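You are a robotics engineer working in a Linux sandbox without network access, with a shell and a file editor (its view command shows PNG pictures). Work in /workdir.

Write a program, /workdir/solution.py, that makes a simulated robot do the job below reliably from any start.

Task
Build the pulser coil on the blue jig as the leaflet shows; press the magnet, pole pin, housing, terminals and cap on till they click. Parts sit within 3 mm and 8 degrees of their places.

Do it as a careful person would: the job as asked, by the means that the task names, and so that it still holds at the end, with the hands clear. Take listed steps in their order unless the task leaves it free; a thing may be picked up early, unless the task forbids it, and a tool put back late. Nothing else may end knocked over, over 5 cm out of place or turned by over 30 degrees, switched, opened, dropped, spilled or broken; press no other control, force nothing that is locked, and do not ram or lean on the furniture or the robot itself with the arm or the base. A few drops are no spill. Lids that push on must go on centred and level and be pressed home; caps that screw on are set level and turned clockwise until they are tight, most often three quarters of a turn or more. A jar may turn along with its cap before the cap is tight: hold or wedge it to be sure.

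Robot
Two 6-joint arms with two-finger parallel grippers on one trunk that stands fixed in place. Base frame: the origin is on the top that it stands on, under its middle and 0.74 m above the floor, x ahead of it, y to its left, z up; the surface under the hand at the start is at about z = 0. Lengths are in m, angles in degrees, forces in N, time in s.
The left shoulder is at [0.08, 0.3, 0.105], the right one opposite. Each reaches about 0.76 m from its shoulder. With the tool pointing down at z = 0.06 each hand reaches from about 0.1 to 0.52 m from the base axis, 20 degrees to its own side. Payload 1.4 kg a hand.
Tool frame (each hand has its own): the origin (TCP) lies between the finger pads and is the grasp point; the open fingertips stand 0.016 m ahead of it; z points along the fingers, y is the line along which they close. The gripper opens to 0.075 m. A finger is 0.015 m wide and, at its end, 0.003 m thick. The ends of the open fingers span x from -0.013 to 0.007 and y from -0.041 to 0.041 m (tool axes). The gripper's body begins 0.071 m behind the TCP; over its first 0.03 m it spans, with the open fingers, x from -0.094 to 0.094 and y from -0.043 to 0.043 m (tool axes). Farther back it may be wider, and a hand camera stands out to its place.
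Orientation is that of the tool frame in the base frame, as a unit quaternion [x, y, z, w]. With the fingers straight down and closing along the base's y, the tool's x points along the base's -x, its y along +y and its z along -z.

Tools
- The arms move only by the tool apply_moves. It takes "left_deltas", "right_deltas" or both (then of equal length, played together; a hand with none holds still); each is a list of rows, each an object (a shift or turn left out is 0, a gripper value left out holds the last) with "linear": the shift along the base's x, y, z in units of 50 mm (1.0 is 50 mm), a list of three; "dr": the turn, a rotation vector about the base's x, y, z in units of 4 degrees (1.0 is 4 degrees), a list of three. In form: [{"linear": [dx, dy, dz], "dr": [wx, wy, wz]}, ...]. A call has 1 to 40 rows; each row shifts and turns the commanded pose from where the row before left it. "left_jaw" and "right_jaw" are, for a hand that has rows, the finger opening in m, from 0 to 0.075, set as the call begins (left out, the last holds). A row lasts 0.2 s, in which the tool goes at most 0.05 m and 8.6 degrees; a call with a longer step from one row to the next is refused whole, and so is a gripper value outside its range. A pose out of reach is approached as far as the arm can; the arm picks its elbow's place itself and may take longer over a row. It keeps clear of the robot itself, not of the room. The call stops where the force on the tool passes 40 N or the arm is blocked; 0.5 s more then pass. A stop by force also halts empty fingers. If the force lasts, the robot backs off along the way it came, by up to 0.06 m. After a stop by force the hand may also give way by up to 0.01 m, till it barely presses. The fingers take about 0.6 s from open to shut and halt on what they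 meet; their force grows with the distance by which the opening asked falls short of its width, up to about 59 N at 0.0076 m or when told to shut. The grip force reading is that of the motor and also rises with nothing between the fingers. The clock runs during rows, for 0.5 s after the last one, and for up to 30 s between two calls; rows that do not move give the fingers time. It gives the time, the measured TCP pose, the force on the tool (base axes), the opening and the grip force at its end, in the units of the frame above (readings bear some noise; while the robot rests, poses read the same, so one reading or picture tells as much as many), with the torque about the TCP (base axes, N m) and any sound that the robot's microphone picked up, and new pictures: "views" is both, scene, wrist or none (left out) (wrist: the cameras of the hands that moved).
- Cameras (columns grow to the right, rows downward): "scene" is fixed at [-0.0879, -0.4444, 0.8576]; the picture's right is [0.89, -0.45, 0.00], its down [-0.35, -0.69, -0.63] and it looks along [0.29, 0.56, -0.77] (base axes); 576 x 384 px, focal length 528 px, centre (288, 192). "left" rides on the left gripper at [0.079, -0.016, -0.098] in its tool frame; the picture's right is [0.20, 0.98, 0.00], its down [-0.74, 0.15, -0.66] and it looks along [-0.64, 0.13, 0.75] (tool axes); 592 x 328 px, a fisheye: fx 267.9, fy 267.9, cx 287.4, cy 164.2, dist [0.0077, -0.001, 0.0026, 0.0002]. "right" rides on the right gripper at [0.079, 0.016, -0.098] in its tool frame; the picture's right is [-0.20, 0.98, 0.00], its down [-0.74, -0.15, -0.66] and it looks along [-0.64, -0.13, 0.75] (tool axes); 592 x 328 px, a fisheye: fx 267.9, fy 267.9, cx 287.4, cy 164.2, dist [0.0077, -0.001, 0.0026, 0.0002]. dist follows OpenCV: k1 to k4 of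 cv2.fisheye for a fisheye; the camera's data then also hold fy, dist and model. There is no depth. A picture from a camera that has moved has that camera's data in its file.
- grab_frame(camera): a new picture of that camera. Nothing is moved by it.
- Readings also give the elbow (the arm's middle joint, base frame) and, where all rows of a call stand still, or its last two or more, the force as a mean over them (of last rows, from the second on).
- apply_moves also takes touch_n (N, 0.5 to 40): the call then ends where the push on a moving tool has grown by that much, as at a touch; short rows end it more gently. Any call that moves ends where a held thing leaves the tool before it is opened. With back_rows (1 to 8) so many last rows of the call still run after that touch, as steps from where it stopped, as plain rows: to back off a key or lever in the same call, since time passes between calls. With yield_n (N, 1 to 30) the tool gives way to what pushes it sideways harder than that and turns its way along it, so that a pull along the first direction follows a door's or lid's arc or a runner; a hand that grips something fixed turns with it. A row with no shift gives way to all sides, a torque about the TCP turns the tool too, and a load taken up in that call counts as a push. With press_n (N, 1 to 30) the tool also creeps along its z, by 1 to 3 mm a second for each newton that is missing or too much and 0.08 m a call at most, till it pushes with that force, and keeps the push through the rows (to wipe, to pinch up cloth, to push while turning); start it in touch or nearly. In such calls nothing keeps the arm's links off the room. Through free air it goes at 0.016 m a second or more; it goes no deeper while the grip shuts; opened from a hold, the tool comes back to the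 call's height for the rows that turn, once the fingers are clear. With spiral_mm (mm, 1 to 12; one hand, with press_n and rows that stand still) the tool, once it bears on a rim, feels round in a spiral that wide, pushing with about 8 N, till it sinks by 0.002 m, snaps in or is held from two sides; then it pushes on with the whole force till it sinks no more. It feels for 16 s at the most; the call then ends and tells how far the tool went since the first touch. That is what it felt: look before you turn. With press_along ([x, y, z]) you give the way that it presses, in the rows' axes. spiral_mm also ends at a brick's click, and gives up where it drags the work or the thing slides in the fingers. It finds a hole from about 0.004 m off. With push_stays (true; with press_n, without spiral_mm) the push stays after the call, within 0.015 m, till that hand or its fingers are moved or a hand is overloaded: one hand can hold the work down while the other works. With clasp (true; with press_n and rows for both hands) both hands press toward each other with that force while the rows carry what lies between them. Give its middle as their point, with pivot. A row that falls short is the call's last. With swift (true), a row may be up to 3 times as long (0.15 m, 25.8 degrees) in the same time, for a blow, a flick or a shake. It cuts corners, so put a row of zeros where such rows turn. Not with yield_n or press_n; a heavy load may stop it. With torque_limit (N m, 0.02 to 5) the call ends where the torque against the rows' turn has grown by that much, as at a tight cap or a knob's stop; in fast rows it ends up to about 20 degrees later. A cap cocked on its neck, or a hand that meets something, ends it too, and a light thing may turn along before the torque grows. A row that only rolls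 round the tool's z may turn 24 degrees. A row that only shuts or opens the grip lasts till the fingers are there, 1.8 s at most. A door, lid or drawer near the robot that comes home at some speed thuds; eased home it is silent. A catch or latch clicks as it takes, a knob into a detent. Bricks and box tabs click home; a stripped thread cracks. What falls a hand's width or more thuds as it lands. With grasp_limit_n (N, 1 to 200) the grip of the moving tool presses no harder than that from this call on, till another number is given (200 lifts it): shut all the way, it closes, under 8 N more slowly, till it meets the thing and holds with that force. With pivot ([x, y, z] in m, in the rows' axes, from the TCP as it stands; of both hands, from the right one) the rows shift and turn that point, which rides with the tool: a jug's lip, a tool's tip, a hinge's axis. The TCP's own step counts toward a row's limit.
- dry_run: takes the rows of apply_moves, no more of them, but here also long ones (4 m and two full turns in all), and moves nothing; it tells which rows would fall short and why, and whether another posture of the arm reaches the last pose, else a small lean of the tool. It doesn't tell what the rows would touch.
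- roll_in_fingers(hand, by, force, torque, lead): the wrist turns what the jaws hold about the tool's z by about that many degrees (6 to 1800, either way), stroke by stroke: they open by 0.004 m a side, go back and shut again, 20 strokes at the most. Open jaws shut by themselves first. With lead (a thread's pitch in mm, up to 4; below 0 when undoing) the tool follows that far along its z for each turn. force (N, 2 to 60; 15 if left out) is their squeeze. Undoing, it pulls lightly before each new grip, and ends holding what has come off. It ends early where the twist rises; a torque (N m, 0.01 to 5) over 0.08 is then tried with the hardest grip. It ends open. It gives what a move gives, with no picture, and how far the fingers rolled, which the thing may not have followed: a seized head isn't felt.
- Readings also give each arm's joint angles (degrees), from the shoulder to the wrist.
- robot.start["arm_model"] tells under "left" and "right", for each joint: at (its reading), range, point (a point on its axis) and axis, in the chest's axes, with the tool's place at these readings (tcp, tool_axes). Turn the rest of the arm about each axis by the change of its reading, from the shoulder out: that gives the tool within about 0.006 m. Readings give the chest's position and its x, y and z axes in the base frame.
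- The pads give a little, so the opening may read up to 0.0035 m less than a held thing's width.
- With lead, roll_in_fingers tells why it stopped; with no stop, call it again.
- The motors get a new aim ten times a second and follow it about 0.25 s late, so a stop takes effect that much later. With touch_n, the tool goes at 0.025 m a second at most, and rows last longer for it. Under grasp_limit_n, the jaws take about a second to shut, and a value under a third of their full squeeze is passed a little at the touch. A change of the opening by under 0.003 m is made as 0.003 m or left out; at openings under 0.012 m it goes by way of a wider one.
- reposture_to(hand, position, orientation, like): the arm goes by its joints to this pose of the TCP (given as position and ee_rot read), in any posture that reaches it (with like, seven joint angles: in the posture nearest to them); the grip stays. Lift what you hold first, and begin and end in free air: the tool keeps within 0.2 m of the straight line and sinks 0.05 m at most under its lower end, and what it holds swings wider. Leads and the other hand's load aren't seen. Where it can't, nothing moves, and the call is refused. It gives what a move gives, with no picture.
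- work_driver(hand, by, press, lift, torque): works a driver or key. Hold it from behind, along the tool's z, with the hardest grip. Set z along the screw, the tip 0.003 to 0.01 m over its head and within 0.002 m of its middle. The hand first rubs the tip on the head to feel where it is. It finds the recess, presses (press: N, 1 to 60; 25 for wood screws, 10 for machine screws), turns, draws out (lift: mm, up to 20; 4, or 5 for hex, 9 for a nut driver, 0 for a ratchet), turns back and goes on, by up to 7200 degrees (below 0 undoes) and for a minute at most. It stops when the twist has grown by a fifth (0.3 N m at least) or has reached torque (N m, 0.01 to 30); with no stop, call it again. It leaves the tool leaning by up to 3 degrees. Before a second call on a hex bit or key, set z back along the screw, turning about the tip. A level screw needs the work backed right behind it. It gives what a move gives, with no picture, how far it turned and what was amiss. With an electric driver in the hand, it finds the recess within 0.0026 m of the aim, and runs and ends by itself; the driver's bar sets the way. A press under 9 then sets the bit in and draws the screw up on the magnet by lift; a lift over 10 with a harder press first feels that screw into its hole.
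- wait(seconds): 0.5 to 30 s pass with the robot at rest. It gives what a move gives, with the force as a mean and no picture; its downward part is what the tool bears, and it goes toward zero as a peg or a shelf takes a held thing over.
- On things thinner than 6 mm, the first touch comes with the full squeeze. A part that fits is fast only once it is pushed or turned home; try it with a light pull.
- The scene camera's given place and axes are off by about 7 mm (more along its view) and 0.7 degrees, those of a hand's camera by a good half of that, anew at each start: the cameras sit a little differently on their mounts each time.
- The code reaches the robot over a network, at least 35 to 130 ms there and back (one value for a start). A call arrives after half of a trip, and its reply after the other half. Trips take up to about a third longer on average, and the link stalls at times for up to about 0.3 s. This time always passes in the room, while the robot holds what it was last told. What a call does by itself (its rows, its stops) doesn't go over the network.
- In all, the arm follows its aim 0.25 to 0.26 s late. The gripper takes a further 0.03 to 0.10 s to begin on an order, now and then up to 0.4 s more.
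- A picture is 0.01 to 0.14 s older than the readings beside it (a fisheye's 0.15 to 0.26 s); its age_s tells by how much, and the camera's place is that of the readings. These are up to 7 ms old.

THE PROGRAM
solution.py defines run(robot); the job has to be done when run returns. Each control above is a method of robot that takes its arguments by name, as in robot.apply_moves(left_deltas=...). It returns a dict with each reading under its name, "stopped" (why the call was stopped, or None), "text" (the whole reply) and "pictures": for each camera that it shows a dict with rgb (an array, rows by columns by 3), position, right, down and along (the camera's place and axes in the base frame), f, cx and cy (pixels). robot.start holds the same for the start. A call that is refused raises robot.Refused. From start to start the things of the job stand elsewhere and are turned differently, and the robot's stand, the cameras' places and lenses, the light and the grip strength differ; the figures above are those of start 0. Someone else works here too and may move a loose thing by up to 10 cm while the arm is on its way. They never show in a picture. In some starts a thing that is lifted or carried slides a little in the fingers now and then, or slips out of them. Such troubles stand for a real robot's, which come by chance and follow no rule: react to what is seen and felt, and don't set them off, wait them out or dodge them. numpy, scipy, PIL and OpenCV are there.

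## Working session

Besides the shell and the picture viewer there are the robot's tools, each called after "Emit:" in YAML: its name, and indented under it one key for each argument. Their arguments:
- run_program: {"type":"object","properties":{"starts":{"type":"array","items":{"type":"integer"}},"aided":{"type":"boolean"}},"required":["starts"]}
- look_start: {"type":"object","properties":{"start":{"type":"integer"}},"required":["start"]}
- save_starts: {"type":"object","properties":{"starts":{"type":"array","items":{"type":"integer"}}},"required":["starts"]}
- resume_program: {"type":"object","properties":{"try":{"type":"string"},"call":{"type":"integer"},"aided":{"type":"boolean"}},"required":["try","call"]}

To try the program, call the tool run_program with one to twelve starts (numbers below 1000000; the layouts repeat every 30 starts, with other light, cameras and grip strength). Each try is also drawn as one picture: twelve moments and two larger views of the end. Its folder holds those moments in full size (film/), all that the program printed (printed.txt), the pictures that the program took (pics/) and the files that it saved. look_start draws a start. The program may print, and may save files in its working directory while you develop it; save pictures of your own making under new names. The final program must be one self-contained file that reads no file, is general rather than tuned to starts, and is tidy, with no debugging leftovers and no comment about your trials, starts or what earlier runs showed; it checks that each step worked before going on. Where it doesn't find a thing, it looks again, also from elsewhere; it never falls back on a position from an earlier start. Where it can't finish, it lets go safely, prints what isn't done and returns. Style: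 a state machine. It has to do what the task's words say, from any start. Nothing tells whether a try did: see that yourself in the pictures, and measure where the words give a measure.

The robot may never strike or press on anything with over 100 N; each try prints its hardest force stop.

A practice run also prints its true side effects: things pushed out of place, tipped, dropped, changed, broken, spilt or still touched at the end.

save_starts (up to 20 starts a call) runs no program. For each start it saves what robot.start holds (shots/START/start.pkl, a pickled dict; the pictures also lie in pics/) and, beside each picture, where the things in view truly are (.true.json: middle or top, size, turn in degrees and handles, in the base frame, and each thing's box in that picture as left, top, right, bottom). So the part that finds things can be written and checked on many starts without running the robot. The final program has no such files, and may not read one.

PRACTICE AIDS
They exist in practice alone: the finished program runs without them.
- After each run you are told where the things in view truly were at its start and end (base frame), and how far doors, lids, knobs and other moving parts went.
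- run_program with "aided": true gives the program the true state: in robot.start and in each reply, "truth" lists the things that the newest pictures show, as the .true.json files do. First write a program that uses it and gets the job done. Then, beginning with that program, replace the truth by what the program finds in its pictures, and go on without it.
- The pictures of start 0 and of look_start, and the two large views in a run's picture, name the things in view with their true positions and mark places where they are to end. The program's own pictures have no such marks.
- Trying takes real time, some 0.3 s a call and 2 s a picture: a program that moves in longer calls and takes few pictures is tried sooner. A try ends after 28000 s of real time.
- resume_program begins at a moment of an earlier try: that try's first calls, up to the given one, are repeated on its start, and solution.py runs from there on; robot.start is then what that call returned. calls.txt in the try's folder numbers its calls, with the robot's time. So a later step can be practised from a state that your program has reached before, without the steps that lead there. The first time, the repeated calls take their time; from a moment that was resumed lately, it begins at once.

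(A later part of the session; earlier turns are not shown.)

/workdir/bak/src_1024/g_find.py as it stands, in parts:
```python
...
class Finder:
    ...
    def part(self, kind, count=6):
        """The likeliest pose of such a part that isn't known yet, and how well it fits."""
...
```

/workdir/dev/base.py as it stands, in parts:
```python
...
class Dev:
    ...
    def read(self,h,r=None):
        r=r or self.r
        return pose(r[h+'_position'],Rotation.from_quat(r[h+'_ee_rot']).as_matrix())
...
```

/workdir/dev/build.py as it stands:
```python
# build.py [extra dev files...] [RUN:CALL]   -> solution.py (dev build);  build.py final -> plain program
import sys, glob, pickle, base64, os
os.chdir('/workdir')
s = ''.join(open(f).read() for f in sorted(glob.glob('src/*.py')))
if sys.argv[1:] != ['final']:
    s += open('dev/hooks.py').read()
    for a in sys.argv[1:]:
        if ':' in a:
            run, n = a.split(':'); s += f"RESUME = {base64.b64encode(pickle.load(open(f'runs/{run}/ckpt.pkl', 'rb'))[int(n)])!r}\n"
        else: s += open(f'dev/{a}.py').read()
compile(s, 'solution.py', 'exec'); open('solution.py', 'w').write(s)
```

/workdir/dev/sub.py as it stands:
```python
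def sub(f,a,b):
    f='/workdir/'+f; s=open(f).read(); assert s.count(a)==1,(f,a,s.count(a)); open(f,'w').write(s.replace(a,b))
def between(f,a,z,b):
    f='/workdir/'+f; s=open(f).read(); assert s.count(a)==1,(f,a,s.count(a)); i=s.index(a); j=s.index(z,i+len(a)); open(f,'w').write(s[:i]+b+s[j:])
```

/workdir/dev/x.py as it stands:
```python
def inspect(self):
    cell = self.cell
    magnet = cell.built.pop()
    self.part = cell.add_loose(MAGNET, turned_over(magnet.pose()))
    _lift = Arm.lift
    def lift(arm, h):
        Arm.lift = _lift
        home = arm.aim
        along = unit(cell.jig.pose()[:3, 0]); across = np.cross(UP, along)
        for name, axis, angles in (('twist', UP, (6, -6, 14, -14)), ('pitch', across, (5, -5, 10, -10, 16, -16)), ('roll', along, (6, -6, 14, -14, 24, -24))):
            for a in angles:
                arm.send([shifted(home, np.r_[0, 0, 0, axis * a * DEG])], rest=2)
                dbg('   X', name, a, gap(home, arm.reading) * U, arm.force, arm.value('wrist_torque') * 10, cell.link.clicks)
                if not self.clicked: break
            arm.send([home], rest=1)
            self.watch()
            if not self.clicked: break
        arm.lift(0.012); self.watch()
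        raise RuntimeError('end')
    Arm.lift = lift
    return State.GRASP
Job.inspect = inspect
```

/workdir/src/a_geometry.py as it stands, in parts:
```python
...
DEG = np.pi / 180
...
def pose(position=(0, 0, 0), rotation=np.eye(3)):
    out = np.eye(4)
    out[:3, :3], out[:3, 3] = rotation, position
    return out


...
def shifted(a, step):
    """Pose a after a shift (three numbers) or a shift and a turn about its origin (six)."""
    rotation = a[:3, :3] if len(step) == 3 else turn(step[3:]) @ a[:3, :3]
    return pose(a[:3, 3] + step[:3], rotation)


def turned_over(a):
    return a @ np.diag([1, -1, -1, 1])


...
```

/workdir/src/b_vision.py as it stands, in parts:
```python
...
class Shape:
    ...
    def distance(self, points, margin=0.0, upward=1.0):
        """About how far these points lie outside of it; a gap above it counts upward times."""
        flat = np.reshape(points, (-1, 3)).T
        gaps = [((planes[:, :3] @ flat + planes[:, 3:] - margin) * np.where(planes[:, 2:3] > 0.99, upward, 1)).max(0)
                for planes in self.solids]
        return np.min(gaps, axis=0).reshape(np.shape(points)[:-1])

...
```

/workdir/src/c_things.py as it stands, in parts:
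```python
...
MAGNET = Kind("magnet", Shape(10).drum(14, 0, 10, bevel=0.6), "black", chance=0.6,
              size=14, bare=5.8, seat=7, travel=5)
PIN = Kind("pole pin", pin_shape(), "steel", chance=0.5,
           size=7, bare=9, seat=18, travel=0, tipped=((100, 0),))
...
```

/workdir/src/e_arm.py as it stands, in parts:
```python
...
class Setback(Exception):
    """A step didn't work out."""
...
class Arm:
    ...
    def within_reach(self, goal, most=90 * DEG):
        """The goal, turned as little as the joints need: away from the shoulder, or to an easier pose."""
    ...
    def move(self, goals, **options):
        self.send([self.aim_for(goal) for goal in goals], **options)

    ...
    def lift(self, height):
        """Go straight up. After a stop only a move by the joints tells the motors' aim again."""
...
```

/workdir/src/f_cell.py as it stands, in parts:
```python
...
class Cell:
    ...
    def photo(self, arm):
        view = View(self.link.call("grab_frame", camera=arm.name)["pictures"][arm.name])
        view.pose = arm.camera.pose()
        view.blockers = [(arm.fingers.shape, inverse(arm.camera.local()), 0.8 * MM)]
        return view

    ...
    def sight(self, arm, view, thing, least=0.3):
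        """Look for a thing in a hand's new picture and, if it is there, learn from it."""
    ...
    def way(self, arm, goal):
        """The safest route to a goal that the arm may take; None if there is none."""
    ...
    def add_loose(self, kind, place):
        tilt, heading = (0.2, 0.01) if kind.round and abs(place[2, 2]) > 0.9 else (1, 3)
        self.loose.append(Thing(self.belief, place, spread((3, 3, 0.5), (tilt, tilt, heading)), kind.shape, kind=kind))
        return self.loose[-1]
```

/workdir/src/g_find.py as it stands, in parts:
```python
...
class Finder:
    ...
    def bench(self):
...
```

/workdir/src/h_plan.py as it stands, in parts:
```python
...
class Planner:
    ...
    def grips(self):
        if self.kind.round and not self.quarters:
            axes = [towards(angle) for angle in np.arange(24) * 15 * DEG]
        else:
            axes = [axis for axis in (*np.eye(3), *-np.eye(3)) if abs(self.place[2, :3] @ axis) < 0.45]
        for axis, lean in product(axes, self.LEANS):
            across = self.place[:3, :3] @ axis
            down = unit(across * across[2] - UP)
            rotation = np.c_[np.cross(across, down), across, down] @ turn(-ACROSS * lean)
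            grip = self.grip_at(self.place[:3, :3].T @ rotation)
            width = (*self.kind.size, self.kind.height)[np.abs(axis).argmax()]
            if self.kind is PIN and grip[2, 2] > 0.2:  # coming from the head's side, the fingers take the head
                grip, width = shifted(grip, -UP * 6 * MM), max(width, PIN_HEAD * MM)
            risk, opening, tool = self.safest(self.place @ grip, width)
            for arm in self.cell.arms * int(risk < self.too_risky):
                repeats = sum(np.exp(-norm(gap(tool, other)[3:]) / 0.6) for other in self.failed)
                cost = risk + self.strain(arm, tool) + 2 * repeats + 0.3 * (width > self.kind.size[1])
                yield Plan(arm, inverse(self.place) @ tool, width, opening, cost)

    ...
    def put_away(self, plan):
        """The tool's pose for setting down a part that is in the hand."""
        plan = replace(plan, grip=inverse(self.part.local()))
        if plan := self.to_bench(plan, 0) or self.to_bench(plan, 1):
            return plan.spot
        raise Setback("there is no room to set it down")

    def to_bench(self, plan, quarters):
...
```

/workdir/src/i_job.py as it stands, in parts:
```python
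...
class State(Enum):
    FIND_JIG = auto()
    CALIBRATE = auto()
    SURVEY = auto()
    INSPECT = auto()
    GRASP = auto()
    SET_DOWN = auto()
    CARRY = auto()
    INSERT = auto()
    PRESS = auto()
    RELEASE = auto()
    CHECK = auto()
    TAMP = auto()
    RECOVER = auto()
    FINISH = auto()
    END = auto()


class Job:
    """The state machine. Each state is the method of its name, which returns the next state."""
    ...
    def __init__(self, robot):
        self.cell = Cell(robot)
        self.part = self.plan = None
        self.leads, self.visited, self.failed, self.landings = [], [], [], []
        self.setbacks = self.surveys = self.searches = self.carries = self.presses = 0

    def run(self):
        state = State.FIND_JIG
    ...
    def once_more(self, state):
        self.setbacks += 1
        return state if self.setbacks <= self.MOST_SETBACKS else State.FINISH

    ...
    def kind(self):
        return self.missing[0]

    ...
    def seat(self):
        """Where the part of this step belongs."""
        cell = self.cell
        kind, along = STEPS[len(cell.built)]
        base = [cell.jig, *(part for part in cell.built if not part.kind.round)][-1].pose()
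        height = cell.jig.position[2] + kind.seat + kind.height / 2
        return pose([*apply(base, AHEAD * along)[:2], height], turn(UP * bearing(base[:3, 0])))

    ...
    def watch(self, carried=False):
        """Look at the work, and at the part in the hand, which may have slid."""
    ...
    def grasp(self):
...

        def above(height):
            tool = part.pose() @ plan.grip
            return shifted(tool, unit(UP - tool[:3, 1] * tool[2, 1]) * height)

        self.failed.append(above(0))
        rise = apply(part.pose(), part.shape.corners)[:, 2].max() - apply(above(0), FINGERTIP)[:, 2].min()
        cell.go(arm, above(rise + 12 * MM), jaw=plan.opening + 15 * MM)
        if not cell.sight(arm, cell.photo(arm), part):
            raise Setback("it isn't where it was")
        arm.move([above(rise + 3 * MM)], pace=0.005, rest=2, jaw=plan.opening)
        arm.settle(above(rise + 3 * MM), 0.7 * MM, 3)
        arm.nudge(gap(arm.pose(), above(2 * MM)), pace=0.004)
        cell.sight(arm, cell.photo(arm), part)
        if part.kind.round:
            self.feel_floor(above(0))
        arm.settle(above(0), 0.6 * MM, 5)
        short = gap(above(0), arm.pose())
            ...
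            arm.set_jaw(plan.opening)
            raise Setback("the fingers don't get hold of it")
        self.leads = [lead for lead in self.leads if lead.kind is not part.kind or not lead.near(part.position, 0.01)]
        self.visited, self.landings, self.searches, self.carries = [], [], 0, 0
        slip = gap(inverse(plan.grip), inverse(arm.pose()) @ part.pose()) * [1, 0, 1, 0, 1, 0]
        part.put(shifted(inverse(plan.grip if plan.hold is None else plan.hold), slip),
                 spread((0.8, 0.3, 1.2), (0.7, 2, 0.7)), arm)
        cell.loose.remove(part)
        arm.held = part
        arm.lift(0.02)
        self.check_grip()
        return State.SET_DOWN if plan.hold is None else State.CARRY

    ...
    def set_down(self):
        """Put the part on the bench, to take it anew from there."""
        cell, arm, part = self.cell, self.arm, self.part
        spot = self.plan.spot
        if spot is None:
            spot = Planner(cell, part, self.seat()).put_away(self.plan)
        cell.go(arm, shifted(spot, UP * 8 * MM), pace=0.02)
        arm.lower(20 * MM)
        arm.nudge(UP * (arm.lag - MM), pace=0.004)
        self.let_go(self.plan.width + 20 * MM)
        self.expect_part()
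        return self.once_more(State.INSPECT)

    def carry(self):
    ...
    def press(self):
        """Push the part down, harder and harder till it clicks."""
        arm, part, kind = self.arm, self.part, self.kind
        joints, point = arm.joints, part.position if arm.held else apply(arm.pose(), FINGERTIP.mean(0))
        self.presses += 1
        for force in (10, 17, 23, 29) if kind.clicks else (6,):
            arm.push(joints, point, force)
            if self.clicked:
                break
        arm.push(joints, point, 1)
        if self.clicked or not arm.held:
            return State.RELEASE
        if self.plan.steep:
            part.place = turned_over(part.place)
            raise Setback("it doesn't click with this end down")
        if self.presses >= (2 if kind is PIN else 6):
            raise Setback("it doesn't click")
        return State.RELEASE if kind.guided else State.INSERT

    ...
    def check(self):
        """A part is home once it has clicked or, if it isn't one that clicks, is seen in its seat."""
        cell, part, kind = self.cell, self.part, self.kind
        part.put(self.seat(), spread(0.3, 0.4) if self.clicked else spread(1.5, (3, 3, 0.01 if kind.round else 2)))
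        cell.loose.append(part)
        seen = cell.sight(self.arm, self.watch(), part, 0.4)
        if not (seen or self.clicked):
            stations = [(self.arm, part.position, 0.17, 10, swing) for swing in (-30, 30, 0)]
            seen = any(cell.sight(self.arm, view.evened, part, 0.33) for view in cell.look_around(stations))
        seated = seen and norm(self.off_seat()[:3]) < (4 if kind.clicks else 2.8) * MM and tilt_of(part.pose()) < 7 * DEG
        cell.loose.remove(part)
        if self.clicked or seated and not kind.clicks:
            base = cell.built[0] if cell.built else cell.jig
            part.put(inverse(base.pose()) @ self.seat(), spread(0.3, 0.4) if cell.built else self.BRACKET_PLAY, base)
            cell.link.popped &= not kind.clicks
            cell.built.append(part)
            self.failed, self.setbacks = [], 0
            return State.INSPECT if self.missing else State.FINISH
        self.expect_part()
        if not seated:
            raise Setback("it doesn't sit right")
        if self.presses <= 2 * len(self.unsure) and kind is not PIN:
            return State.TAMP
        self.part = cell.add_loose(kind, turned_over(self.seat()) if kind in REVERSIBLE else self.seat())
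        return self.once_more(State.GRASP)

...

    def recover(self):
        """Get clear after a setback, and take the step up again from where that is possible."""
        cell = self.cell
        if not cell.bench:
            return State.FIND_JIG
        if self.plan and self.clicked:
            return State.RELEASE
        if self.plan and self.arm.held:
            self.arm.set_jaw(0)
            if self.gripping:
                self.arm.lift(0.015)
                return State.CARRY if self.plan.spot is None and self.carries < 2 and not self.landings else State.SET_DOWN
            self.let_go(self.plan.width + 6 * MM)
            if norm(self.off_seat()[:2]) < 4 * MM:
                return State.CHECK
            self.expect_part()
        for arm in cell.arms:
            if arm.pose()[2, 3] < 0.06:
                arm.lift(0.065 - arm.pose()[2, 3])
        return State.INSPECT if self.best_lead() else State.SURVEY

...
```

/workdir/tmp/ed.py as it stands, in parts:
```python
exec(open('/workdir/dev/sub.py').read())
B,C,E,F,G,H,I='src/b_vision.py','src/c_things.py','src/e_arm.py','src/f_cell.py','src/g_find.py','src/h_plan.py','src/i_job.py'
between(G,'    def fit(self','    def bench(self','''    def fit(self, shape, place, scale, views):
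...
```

Emit:
resume_program:
  try: "023_start125"
  call: 166
  aided: true

```text
start 125: the program ran to its end; ended at 288 s after 42 calls; force stops 0; side effects: none; picture: runs/024_start125/film.png
truly, at the start (base frame, m): coil bracket middle [0.465, 0.106, 0.006], turned 106.0 degrees; wound bobbin middle [0.157, 0.047, 0.007], turned 34.0 degrees; round magnet middle [0.434, 0.12, 0.005], turned -178.0 degrees; pole pin middle [0.436, 0.198, 0.013], turned -163.0 degrees; coil housing middle [0.45, -0.181, 0.015], turned 147.0 degrees; green terminal middle [0.241, -0.335, 0.013], turned -28.0 degrees; red pole cap middle [0.437, -0.069, 0.006], turned 12.0 degrees; yellow plug middle [0.401, 0.288, 0.007], turned -90.0 degrees; white plug middle [0.401, 0.352, 0.007], turned -90.0 degrees; yellow plug middle [0.401, 0.232, 0.007], turned -90.0 degrees; short parts board middle [0.352, -0.262, 0.009], turned -92.0 degrees; white plug middle [0.401, 0.408, 0.007], turned -90.0 degrees; yellow lead middle [0.285, 0.26, 0.003]; white lead middle [0.285, 0.38, 0.003]; green plug middle [0.401, 0.47, 0.006], turned -90.0 degrees; coil leaflet middle [0.589, -0.173, 0.133], turned -90.0 degrees
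truly, at the end (base frame, m): coil bracket middle [0.34, -0.09, 0.022], turned 90.0 degrees; round magnet middle [0.34, -0.09, 0.028], turned 122.0 degrees; pole pin middle [0.436, 0.198, 0.013], turned -163.0 degrees; coil housing middle [0.45, -0.181, 0.015], turned 147.0 degrees; green terminal middle [0.231, -0.273, 0.013], turned 120.0 degrees; green terminal middle [0.241, -0.335, 0.013], turned -28.0 degrees; red pole cap middle [0.437, -0.069, 0.006], turned 12.0 degrees; white lead middle [0.285, 0.38, 0.003]; yellow lead middle [0.285, 0.26, 0.003]; long parts board middle [0.317, 0.071, 0.005], turned -79.0 degrees; white plug middle [0.401, 0.352, 0.007], turned -90.0 degrees; short parts board middle [0.352, -0.262, 0.009], turned -92.0 degrees; yellow plug middle [0.401, 0.288, 0.007], turned -90.0 degrees; white plug middle [0.401, 0.408, 0.007], turned -90.0 degrees; yellow plug middle [0.401, 0.232, 0.007], turned -90.0 degrees; coil leaflet middle [0.589, -0.173, 0.133], turned -90.0 degrees
magnet: the fingers don't get down beside it
^^^^^^^^^
  File "solution.py", line 1735, in let_go
    arm.lift(max(top - apply(arm.pose(), FINGERTIP)[:, 2].min(), 0) + 12 * MM)
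    ~~~~~~~~^^^^^^^^^^^^^^^^^^^^^^^^^^^^^^^^^^^^^^^^^^^^^^^^^^^^^^^^^^^^^^^^^^
  File "solution.py", line 2220, in lift
    raise RuntimeError('end')
RuntimeError: end
```

```bash
cd /workdir && grep -v "see jig" runs/024_start125/dbg.txt | cut -c1-190 | head -44
```

```text
[0] == INSPECT pole pin cpu 0
[0] == GRASP magnet cpu 1
[4]   plan right at [355.1 -85.1  28.1] tilt 180 lean -36 heading 1 w 14 24 cost 14.22 risk 1.79 spot [266.1 -61.4  19.6] 30
[7]   r see magnet ok sc 0.43 sh 0.97 su 2 [-7.3  0.8  0.3  1.7  1.7  1.5]  at [-3.2  0.6 28. ] tilt 180.0 true [ 0.  0. 28.] 180
[13]   r see magnet ok sc 0.59 sh 0.60 su 1 [ 0.7 -0.4 -0.2 -5.7 -4.6 -0.4]  at [-3.2  0.5 28. ] tilt 180.0 true [ 0.  0. 28.] 180
[17] !!! setback the fingers don't get down beside it
[17] == RECOVER magnet cpu 3
[17] == RELEASE magnet cpu 3
[19]    X twist 6 [ 6.7  4.7 10.3  1.  -2.3  5.6] [0.8 0.9 3.3] [-0.1 -0.1 -0.4] 1
[20]    X twist -6 [ 7.7  5.7 11.3  1.7 -2.3 -5.7] [-0.5 -1.   4.9] [0.  0.1 0.1] 1
[21]    X twist 14 [10.5  5.9  9.5  1.1 -2.8 13.4] [ 0.8 -0.2  1.7] [ 0.1  0.  -0.3] 1
[22]    X twist -14 [ 12.2   6.5  12.1   2.3  -3.4 -13.8] [-0.1 -1.3  3.8] [ 0.  -0.2  0.2] 1
[24]   r see bracket ok sc 0.42 sh 0.80 su 19 [-0.5  0.2  0.3  0.3 -1.1  0.1]  at [-0.7  0.4 22.2] tilt 0.3 true [ 0.  0. 22.] 0
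[25]    X pitch 5 [11.1  7.2 12.3 -2.6 -3.2 -0.4] [-0.4 -0.5  3.1] [ 0.4 -0.2  0.2] 1
[26]    X pitch -5 [11.1  5.   9.8  6.1 -2.9 -0.7] [0.5 0.4 3.2] [-0.1 -0.4 -0.5] 1
[27]    X pitch 10 [11.   7.8 14.6 -7.6 -3.7 -0.4] [-0.6  0.6  4.5] [ 0.7 -0.6  0.1] 1
[28]    X pitch -10 [10.1  4.1  9.1 10.9 -2.9 -0.6] [0.1 0.3 2. ] [-0.5  0.  -0.2] 1
[29]    X pitch 16 [ 11.6   9.   17.3 -13.6  -4.1  -0.5] [-0.6 -0.5  6.1] [ 0.9 -0.3  0. ] 1
[30]    X pitch -16 [ 9.3  3.4  8.7 16.7 -2.4 -0.2] [ 0.5 -0.1  2.2] [ 0.1 -0.5  0.1] 1
[32]   r see bracket ok sc 0.56 sh 0.74 su 14 [0.1 0.2 0.3 0.1 0.9 0.2]  at [-0.4  0.5 22.3] tilt 0.2 true [ 0.  0. 22.] 0
[33]    X roll 6 [10.6  5.  11.7  1.4  2.4 -0.2] [-1.  -0.6  4.9] [ 0.  -0.5 -0.4] 1
[34]    X roll -6 [ 8.3  5.9  9.4  1.5 -7.9  0. ] [0.8 0.7 2.5] [-0.3  0.3 -0.1] 1
[35]    X roll 14 [11.5  5.  13.4  1.4 10.1 -0.2] [-1.5  0.2  5.7] [-0.4 -0.3 -0.1] 1
[36]    X roll -14 [  7.2   6.1   7.9   1.9 -15.7  -0.4] [0.2 0.2 1.4] [-0.1 -0.3  0.2] 1
[37]    X roll 24 [11.1  6.1 15.   1.6 20.1  0.3] [ 0.  -0.7  5.2] [-0.4 -0.1 -0.4] 1
[38]    X roll -24 [  5.1   6.2   5.6   2.3 -25.2  -0.4] [-0.3  0.1  1.4] [ 0.2 -0.2  0.1] 1
[40]   r see bracket ok sc 0.57 sh 0.70 su 15 [ 0.5 -0.2  0.3  0.2  0.8  0.4]  at [ 0.1  0.3 22.3] tilt 0.1 true [ 1.  0. 22.] 0
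[42]   r see bracket ok sc 0.55 sh 0.83 su 10 [-0.3 -0.7  0.3  0.1  0.4  0.4]  at [ 0.2 -0.3 22.4] tilt 0.1 true [ 0.  0. 22.] 0
[42] Traceback (most recent call last):
  File "solution.py", line 2196, in run
    JOB.run()
    ~~~~~~~^^
  File "solution.py", line 1647, in run
    state = getattr(self, state.name.lower())()
  File "solution.py", line 2147, in g
    try: r = f(self, *a, **k)
             ~^^^^^^^^^^^^^^^
  File "solution.py", line 1985, in release
    self.let_go(self.plan.width + 6 * MM)
    ~~~~~~~~~~~^^^^^^^^^^^^^^^^^^^^^^^^^^
  File "solution.py", line 1735, in let_go
    arm.lift(max(top - apply(arm.pose(), FINGERTIP)[:, 2].min(), 0) + 12 * MM)
    ~~~~~~~~^^^^^^^^^^^^^^^^^^^^^^^^^^^^^^^^^^^^^^^^^^^^^^^^^^^^^^^^^^^^^^^^^^
  File "solution.py", line 2220, in lift
```

```bash
cd /workdir && python3 - <<'E'
exec(open('dev/sub.py').read())
sub('src/i_job.py','''        if not cell.sight(arm, cell.photo(arm), part):
            raise Setback("it isn't where it was")''','''        if not cell.sight(arm, self.watch() if cell.jig.distance(part.position) < 0.05 else cell.photo(arm), part):
            raise Setback("it isn't where it was")''')
sub('dev/x.py','turned_over(magnet.pose())','magnet.pose()')
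E
python3 dev/build.py x 023_start125:166
```

```text
(no output)
```

Emit:
resume_program:
  try: "023_start125"
  call: 166
  aided: true

```text
start 125: the program ran to its end; ended at 479 s after 206 calls; force stops 0; side effects: pc magnet is still touched; picture: runs/025_start125/film.png
truly, at the start (base frame, m): coil bracket middle [0.465, 0.106, 0.006], turned 106.0 degrees; wound bobbin middle [0.157, 0.047, 0.007], turned 34.0 degrees; round magnet middle [0.434, 0.12, 0.005], turned -178.0 degrees; pole pin middle [0.436, 0.198, 0.013], turned -163.0 degrees; coil housing middle [0.45, -0.181, 0.015], turned 147.0 degrees; green terminal middle [0.241, -0.335, 0.013], turned -28.0 degrees; red pole cap middle [0.437, -0.069, 0.006], turned 12.0 degrees; yellow plug middle [0.401, 0.288, 0.007], turned -90.0 degrees; white plug middle [0.401, 0.352, 0.007], turned -90.0 degrees; yellow plug middle [0.401, 0.232, 0.007], turned -90.0 degrees; short parts board middle [0.352, -0.262, 0.009], turned -92.0 degrees; white plug middle [0.401, 0.408, 0.007], turned -90.0 degrees; yellow lead middle [0.285, 0.26, 0.003]; white lead middle [0.285, 0.38, 0.003]; green plug middle [0.401, 0.47, 0.006], turned -90.0 degrees; coil leaflet middle [0.589, -0.173, 0.133], turned -90.0 degrees
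truly, at the end (base frame, m): coil bracket middle [0.34, -0.09, 0.028], turned 90.0 degrees; round magnet middle [0.34, -0.091, 0.034], turned 127.0 degrees; pole pin middle [0.436, 0.198, 0.013], turned -163.0 degrees; coil housing middle [0.45, -0.181, 0.015], turned 147.0 degrees; green terminal middle [0.231, -0.273, 0.013], turned 120.0 degrees; green terminal middle [0.241, -0.335, 0.013], turned -28.0 degrees; red pole cap middle [0.437, -0.069, 0.006], turned 12.0 degrees; white lead middle [0.285, 0.38, 0.003]; yellow lead middle [0.285, 0.26, 0.003]; long parts board middle [0.317, 0.071, 0.005], turned -79.0 degrees; short parts board middle [0.352, -0.262, 0.009], turned -92.0 degrees; white plug middle [0.401, 0.352, 0.007], turned -90.0 degrees; yellow plug middle [0.401, 0.288, 0.007], turned -90.0 degrees; white plug middle [0.401, 0.408, 0.007], turned -90.0 degrees; yellow plug middle [0.401, 0.232, 0.007], turned -90.0 degrees; green plug middle [0.401, 0.47, 0.006], turned -90.0 degrees
magnet: the right arm was stopped
magnet: the right arm was stopped
magnet: the right arm was stopped
magnet: the right arm was stopped
magnet: the right arm was stopped
attr(self, state.name.lower())()
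  File "solution.py", line 2147, in g
    try: r = f(self, *a, **k)
             ~^^^^^^^^^^^^^^^
  File "solution.py", line 1891, in grasp
    arm.lift(0.02)
    ~~~~~~~~^^^^^^
  File "solution.py", line 2220, in lift
    raise RuntimeError('end')
RuntimeError: end
```

```bash
cd /workdir && grep -v "see jig\|see brac" runs/025_start125/dbg.txt | grep " X \|##\|plan\|!!!" | grep -v dry_run | cut -c1-150 | head -50
```

```text
[4]   plan right at [355.1 -85.1  28.1] tilt 0 lean 0 heading 31 w 14 24 cost 3.56 risk 1.67 seat heading 31
[17]    X twist 6 [ 1.  -1.3  2.9  0.  -0.2  5.2] [ 0.3 -0.7  1. ] [ 0.3 -0.1 -0.4] 1
[18]    X twist -6 [ 1.4 -1.6  2.7 -0.3 -0.5 -5.3] [-1.3  0.5  2.1] [-0.2 -0.2  0.3] 1
[19]    X twist 14 [ 1.8 -1.4  2.9  0.1 -0.3 13.1] [ 1.3 -0.9  2. ] [ 1.1  0.2 -0.2] 1
[20]    X twist -14 [  0.9  -1.8   2.9  -0.2  -0.6 -13.2] [0.3 1.2 2.2] [-0.8 -0.2  0.4] 1
[23]    X pitch 5 [ 1.2 -0.3  6.2 -4.4 -0.5 -0. ] [ 0.1 -0.7  1.9] [ 1.3 -0.4 -0.3] 1
[24]    X pitch -5 [ 1.3 -3.   4.2  3.9 -0.3 -0.1] [0.7 0.  2.1] [-1.4 -0.6 -0.1] 1
[25]    X pitch 10 [ 1.2  1.5 10.1 -8.4 -0.7  0.1] [-0.6 -0.7  2.8] [ 1.5  0.1 -0.3] 1
[26]    X pitch -10 [ 0.2 -4.9  5.8  8.5 -0.4  0.1] [1.1 0.3 4.1] [-1.9  0.   0.2] 1
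[27]     ## apply_moves  heard: pop
[27]    X pitch 16 [  1.2   1.3   9.  -14.8  -1.2   0.3] [ 0.4 -0.1  2.9] [ 0.3 -0.2 -0.4] 0
[28]     ## apply_moves  heard: snap
[30]    X roll 6 [ 2.4 -1.2  4.8 -0.2  4.4  0. ] [-0.1 -0.1  2. ] [-0.5 -0.5 -0.1] 1
[31]    X roll -6 [-1.  -1.   2.5  0.1 -5.4  0.2] [0.5 0.7 2. ] [-0.4  0.4  0.2] 1
[32]    X roll 14 [ 5.7 -0.4  7.3 -0.2 11.5  0.3] [ 0.7 -0.4  3.5] [-0.3 -0.8 -0.2] 1
[33]    X roll -14 [ -3.5  -1.8   1.4  -0.1 -13.    0.3] [-0.2  0.5  1.2] [-0.6  0.4  0.4] 1
[34]     ## apply_moves  right hand out of reach, approached as far as the arm can: row 5 (row 5: joint 4 at its end (1 is at the shoulder); short by 
[34] !!! setback the right arm was stopped
[40]   plan right at [355.3 -85.2  28.1] tilt 0 lean 0 heading 31 w 14 24 cost 3.62 risk 1.70 seat heading 31
[53]    X twist 6 [ 2.2  1.7  3.2  0.7 -0.3  5.2] [1.2 0.5 2.9] [-0.6 -0.1 -0.3] 1
[54]    X twist -6 [ 2.2  1.5  3.2  0.2 -0.8 -5.4] [0.3 1.8 1.1] [-0.4 -0.2 -0.1] 1
[55]    X twist 14 [ 2.6  1.7  3.3  0.5 -0.5 13.2] [ 0.7 -0.1  1.7] [ 0.5  0.2 -0.1] 1
[56]    X twist -14 [  1.6   0.8   3.1   0.   -0.8 -12.7] [0.5 0.6 2. ] [-1.2 -0.3  0.5] 1
[59]    X pitch 5 [ 2.1  2.5  6.2 -3.6 -0.9 -0.2] [-0.5 -1.2  1. ] [ 1.   0.2 -0.2] 1
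[60]    X pitch -5 [ 2.4 -0.5  4.4  4.2 -0.6 -0. ] [1.1 0.8 3.7] [-1.5 -0.4 -0.2] 1
[61]    X pitch 10 [ 1.7  3.8  9.8 -7.9 -1.4  0. ] [-0.7 -0.3  3.4] [ 2.   0.3 -0.1] 1
[62]    X pitch -10 [ 1.  -2.6  6.2  9.2 -0.6  0.1] [-0.1  0.5  2.8] [-1.6  0.1  0.1] 1
[63]    X pitch 16 [  2.3   6.   14.  -13.   -1.3   0.1] [0.  0.1 6.1] [2.9 0.1 0. ] 1
[64]    X pitch -16 [ 0.6 -4.1  8.4 14.8 -0.4 -0.3] [ 0.  -0.5  4.9] [-2.2  0.   0.1] 1
[67]    X roll 6 [ 4.   0.3  5.   0.1  4.1 -0.1] [1.7 0.6 1.5] [-0.3 -0.3 -0.3] 1
[68]    X roll -6 [ 0.2  0.3  2.2  0.4 -5.9  0.2] [0.  0.6 0.5] [-0.6  0.5 -0.1] 1
[69]    X roll 14 [ 6.6  1.4  7.2  0.5 11.2 -0. ] [-0.5  0.8  3.5] [-0.8 -0.3 -0.3] 1
[70]    X roll -14 [ -2.3   0.2   1.6   0.4 -13.3   0.2] [0.7 0.5 3. ] [-0.6  0.4 -0.2] 1
[71]     ## apply_moves  right hand out of reach, approached as far as the arm can: row 5 (row 5: joint 4 at its end (1 is at the shoulder); short by 
[71] !!! setback the right arm was stopped
[77]   plan right at [355.1 -85.5  28.1] tilt 0 lean 0 heading 31 w 14 24 cost 3.71 risk 1.75 seat heading 31
[89]    X twist 6 [-0.4 -1.1  2.5  0.2  0.2  5.2] [-0.5  0.1  1.1] [ 0.1 -0.4 -0.3] 1
[90]    X twist -6 [-0.2 -1.2  2.2 -0.4 -0.2 -5.2] [ 0.6 -0.2  0.8] [0.4 0.4 0.4] 1
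[91]    X twist 14 [ 0.3 -0.9  2.3  0.   0.1 13.5] [ 2.  -0.1  2.1] [ 1.5  0.1 -0.4] 1
[92]    X twist -14 [ -0.9  -0.9   2.2  -0.2   0.1 -13.2] [-0.5  0.2  1.6] [-0.3 -0.2  0.4] 1
[95]    X pitch 5 [-0.5  0.2  5.8 -4.  -0.5  0.1] [-0.3  0.1  2.6] [1.6 0.4 0.3] 1
[96]    X pitch -5 [-0.6 -2.8  3.6  3.8  0.1 -0.3] [0.9 0.6 2.1] [-1.  -0.2 -0.4] 1
[97]    X pitch 10 [ 0.   2.1  9.7 -8.5 -0.6  0.2] [-0.9  0.4  3.7] [1.7 0.  0.3] 1
[98]    X pitch -10 [-1.5 -3.1  5.6  8.6  0.2  0.1] [ 1.3 -0.6  3.2] [-1.8  0.2  0.3] 1
[99]     ## apply_moves  heard: pop
[99]    X pitch 16 [  0.6   1.6   8.7 -14.7  -0.5   0.2] [-0.6 -0.3  3.3] [ 1.  -0.3  0.1] 0
[100]     ## apply_moves  heard: snap
[102]    X roll 6 [ 1.5 -1.2  4.4 -0.2  4.8 -0.3] [-0.1 -0.7  1.6] [ 0.5 -0.3 -0.1] 1
[103]    X roll -6 [-2.6 -0.9  1.5  0.2 -5.1  0.1] [0.4 0.2 1.4] [-0.2  0.3 -0.1] 1
[104]    X roll 14 [ 3.6  0.   7.1 -0.1 11.9  0. ] [-1.4  0.2  2.7] [-0.1 -0.6 -0.3] 1
```

```bash
cd /workdir && python3 - <<'E'
exec(open('dev/sub.py').read())
sub('src/i_job.py','''    RECOVER = auto()
''','''    UNDO = auto()
    EASE_OUT = auto()
    RECOVER = auto()
''')
sub('src/i_job.py','''self.carries = self.presses = 0
''','''self.carries = self.presses = 0
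        self.refusals = self.undoings = 0
''')
sub('src/i_job.py','''        arm.held = part
        arm.lift(0.02)''','''        arm.held = part
        if self.clicked:
            return State.EASE_OUT
        arm.lift(0.02)''')
sub('src/i_job.py','''        return self.once_more(State.INSPECT)
''','''        return self.once_more(State.UNDO if self.refusals >= 3 and self.undoings < 2 else State.INSPECT)
''')
sub('src/i_job.py','''            raise Setback("it doesn't click")
''','''            self.refusals += kind is PIN
            raise Setback("it doesn't click")
''')
sub('src/i_job.py','''            self.failed, self.setbacks = [], 0
''','''            self.failed, self.setbacks, self.refusals = [], 0, 0
''')
sub('src/i_job.py','''    def recover(self):''','''    def undo(self):
        """The pin won't click on a magnet that is upside down, so go back to the magnet."""
        self.failed, self.setbacks, self.refusals = [], 0, 0
        self.undoings += 1
        self.leads = [lead for lead in self.leads if lead.kind is not MAGNET]
        self.part = self.cell.add_loose(MAGNET, self.cell.built.pop().pose())
        return State.GRASP

    def ease_out(self):
        """Rock the part till it pops out of its seat, to turn it over on the bench."""
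        arm, start = self.arm, self.arm.pose()
        for angle in np.array([16, -16, 19, -19, 22, -22, 25, -25]) * DEG:
            arm.move([arm.within_reach(shifted(start, np.r_[0, 0, 0, self.seat()[:3, 1] * angle]))], rest=2)
            if not self.clicked:
                self.part.place = turned_over(self.part.place)
                arm.lift(0.02)
                return State.SET_DOWN
        arm.move([start], rest=2)
        raise Setback("it doesn't come out")

    def recover(self):''')
sub('src/h_plan.py','''        if plan := self.to_bench(plan, 0) or self.to_bench(plan, 1):
            return plan.spot
''','''        for quarters in range(3):
            if way := self.to_bench(plan, quarters):
                return way.spot
''')
sub('src/h_plan.py','if self.kind.round and not self.quarters:','if self.kind.round and self.quarters != 1:')
E
cat > dev/x.py <<'E'
Job.refusals = 3; Job.undoings = 0
E
python3 dev/build.py x 023_start125:236
```

```text
(no output)
```

```bash
cd /workdir && python3 - <<'E'
exec(open('dev/sub.py').read())
sub('src/i_job.py','''            return State.EASE_OUT
''','''            return State.EASE_OUT if part.kind is MAGNET and self.refusals else State.RELEASE
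''')
sub('src/i_job.py','''        self.failed, self.setbacks, self.refusals = [], 0, 0
        self.undoings += 1
''','''        self.failed, self.setbacks = [], 0
        self.undoings += 1
''')
sub('src/i_job.py','''                self.part.place = turned_over(self.part.place)
                arm.lift(0.02)''','''                self.part.place, self.refusals = turned_over(self.part.place), 0
                arm.lift(0.02)''')
sub('src/i_job.py','''        return self.once_more(State.UNDO if self.refusals >= 3 and self.undoings < 2 else State.INSPECT)
''','''        if part.kind is PIN and self.refusals >= 3 and self.undoings < 2:
            return State.UNDO
        return self.once_more(State.INSPECT)
''')
E
python3 dev/build.py x 023_start125:236
```

```text
(no output)
```

```bash
cd /workdir && ls && wc -l src/*.py && cat dev/x.py 2>/dev/null
```

```text
bak
dev
pics
runs
shots
solution.py
src
start0
tmp
   164 src/a_geometry.py
   327 src/b_vision.py
   138 src/c_things.py
   109 src/d_belief.py
   214 src/e_arm.py
   169 src/f_cell.py
   316 src/g_find.py
   172 src/h_plan.py
   486 src/i_job.py
  2095 total
Job.refusals = 3; Job.undoings = 0
```

Emit:
resume_program:
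  try: "023_start125"
  call: 236
  aided: true

```text
start 125: the program ran to its end; ended at 868 s after 349 calls; force stops 1, the hardest at 40 N; side effects: none; picture: runs/026_start125/film.png
truly, at the start (base frame, m): coil bracket middle [0.465, 0.106, 0.006], turned 106.0 degrees; wound bobbin middle [0.157, 0.047, 0.007], turned 34.0 degrees; round magnet middle [0.434, 0.12, 0.005], turned -178.0 degrees; pole pin middle [0.436, 0.198, 0.013], turned -163.0 degrees; coil housing middle [0.45, -0.181, 0.015], turned 147.0 degrees; green terminal middle [0.241, -0.335, 0.013], turned -28.0 degrees; red pole cap middle [0.437, -0.069, 0.006], turned 12.0 degrees; yellow plug middle [0.401, 0.288, 0.007], turned -90.0 degrees; white plug middle [0.401, 0.352, 0.007], turned -90.0 degrees; yellow plug middle [0.401, 0.232, 0.007], turned -90.0 degrees; short parts board middle [0.352, -0.262, 0.009], turned -92.0 degrees; white plug middle [0.401, 0.408, 0.007], turned -90.0 degrees; yellow lead middle [0.285, 0.26, 0.003]; white lead middle [0.285, 0.38, 0.003]; green plug middle [0.401, 0.47, 0.006], turned -90.0 degrees; coil leaflet middle [0.589, -0.173, 0.133], turned -90.0 degrees
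truly, at the end (base frame, m): coil bracket middle [0.34, -0.09, 0.022], turned 90.0 degrees; wound bobbin middle [0.157, 0.047, 0.007], turned 34.0 degrees; pole pin middle [0.18, -0.022, 0.013], turned 114.0 degrees; coil housing middle [0.45, -0.181, 0.015], turned 147.0 degrees; green terminal middle [0.231, -0.273, 0.013], turned 120.0 degrees; green terminal middle [0.241, -0.335, 0.013], turned -28.0 degrees; red pole cap middle [0.437, -0.069, 0.006], turned 12.0 degrees; white lead middle [0.285, 0.38, 0.003]; yellow lead middle [0.285, 0.26, 0.003]; white plug middle [0.401, 0.352, 0.007], turned -90.0 degrees; short parts board middle [0.352, -0.262, 0.009], turned -92.0 degrees; yellow plug middle [0.401, 0.288, 0.007], turned -90.0 degrees; white plug middle [0.401, 0.408, 0.007], turned -90.0 degrees; green plug middle [0.401, 0.47, 0.006], turned -90.0 degrees; long parts board middle [0.317, 0.071, 0.005], turned -79.0 degrees; coil leaflet middle [0.589, -0.173, 0.133], turned -90.0 degrees
magnet: the right arm was stopped
pole pin: it doesn't click
pole pin: it doesn't click
pole pin: it doesn't click
magnet: something holds the right arm back
magnet: there is no way for the right arm
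magnet: there is no way for the right arm
magnet: something holds the right arm back
magnet: something holds the right arm back
magnet: something holds the right arm back
magnet: something holds the right arm back
magnet: something holds the right arm back
magnet: something holds the right arm back
magnet: something holds the right arm back
magnet: something holds the right arm back
magnet: something holds the right arm back
magnet: something holds the right arm back
Not done: magnet, pole pin, bobbin, housing, terminal, terminal, cap
```

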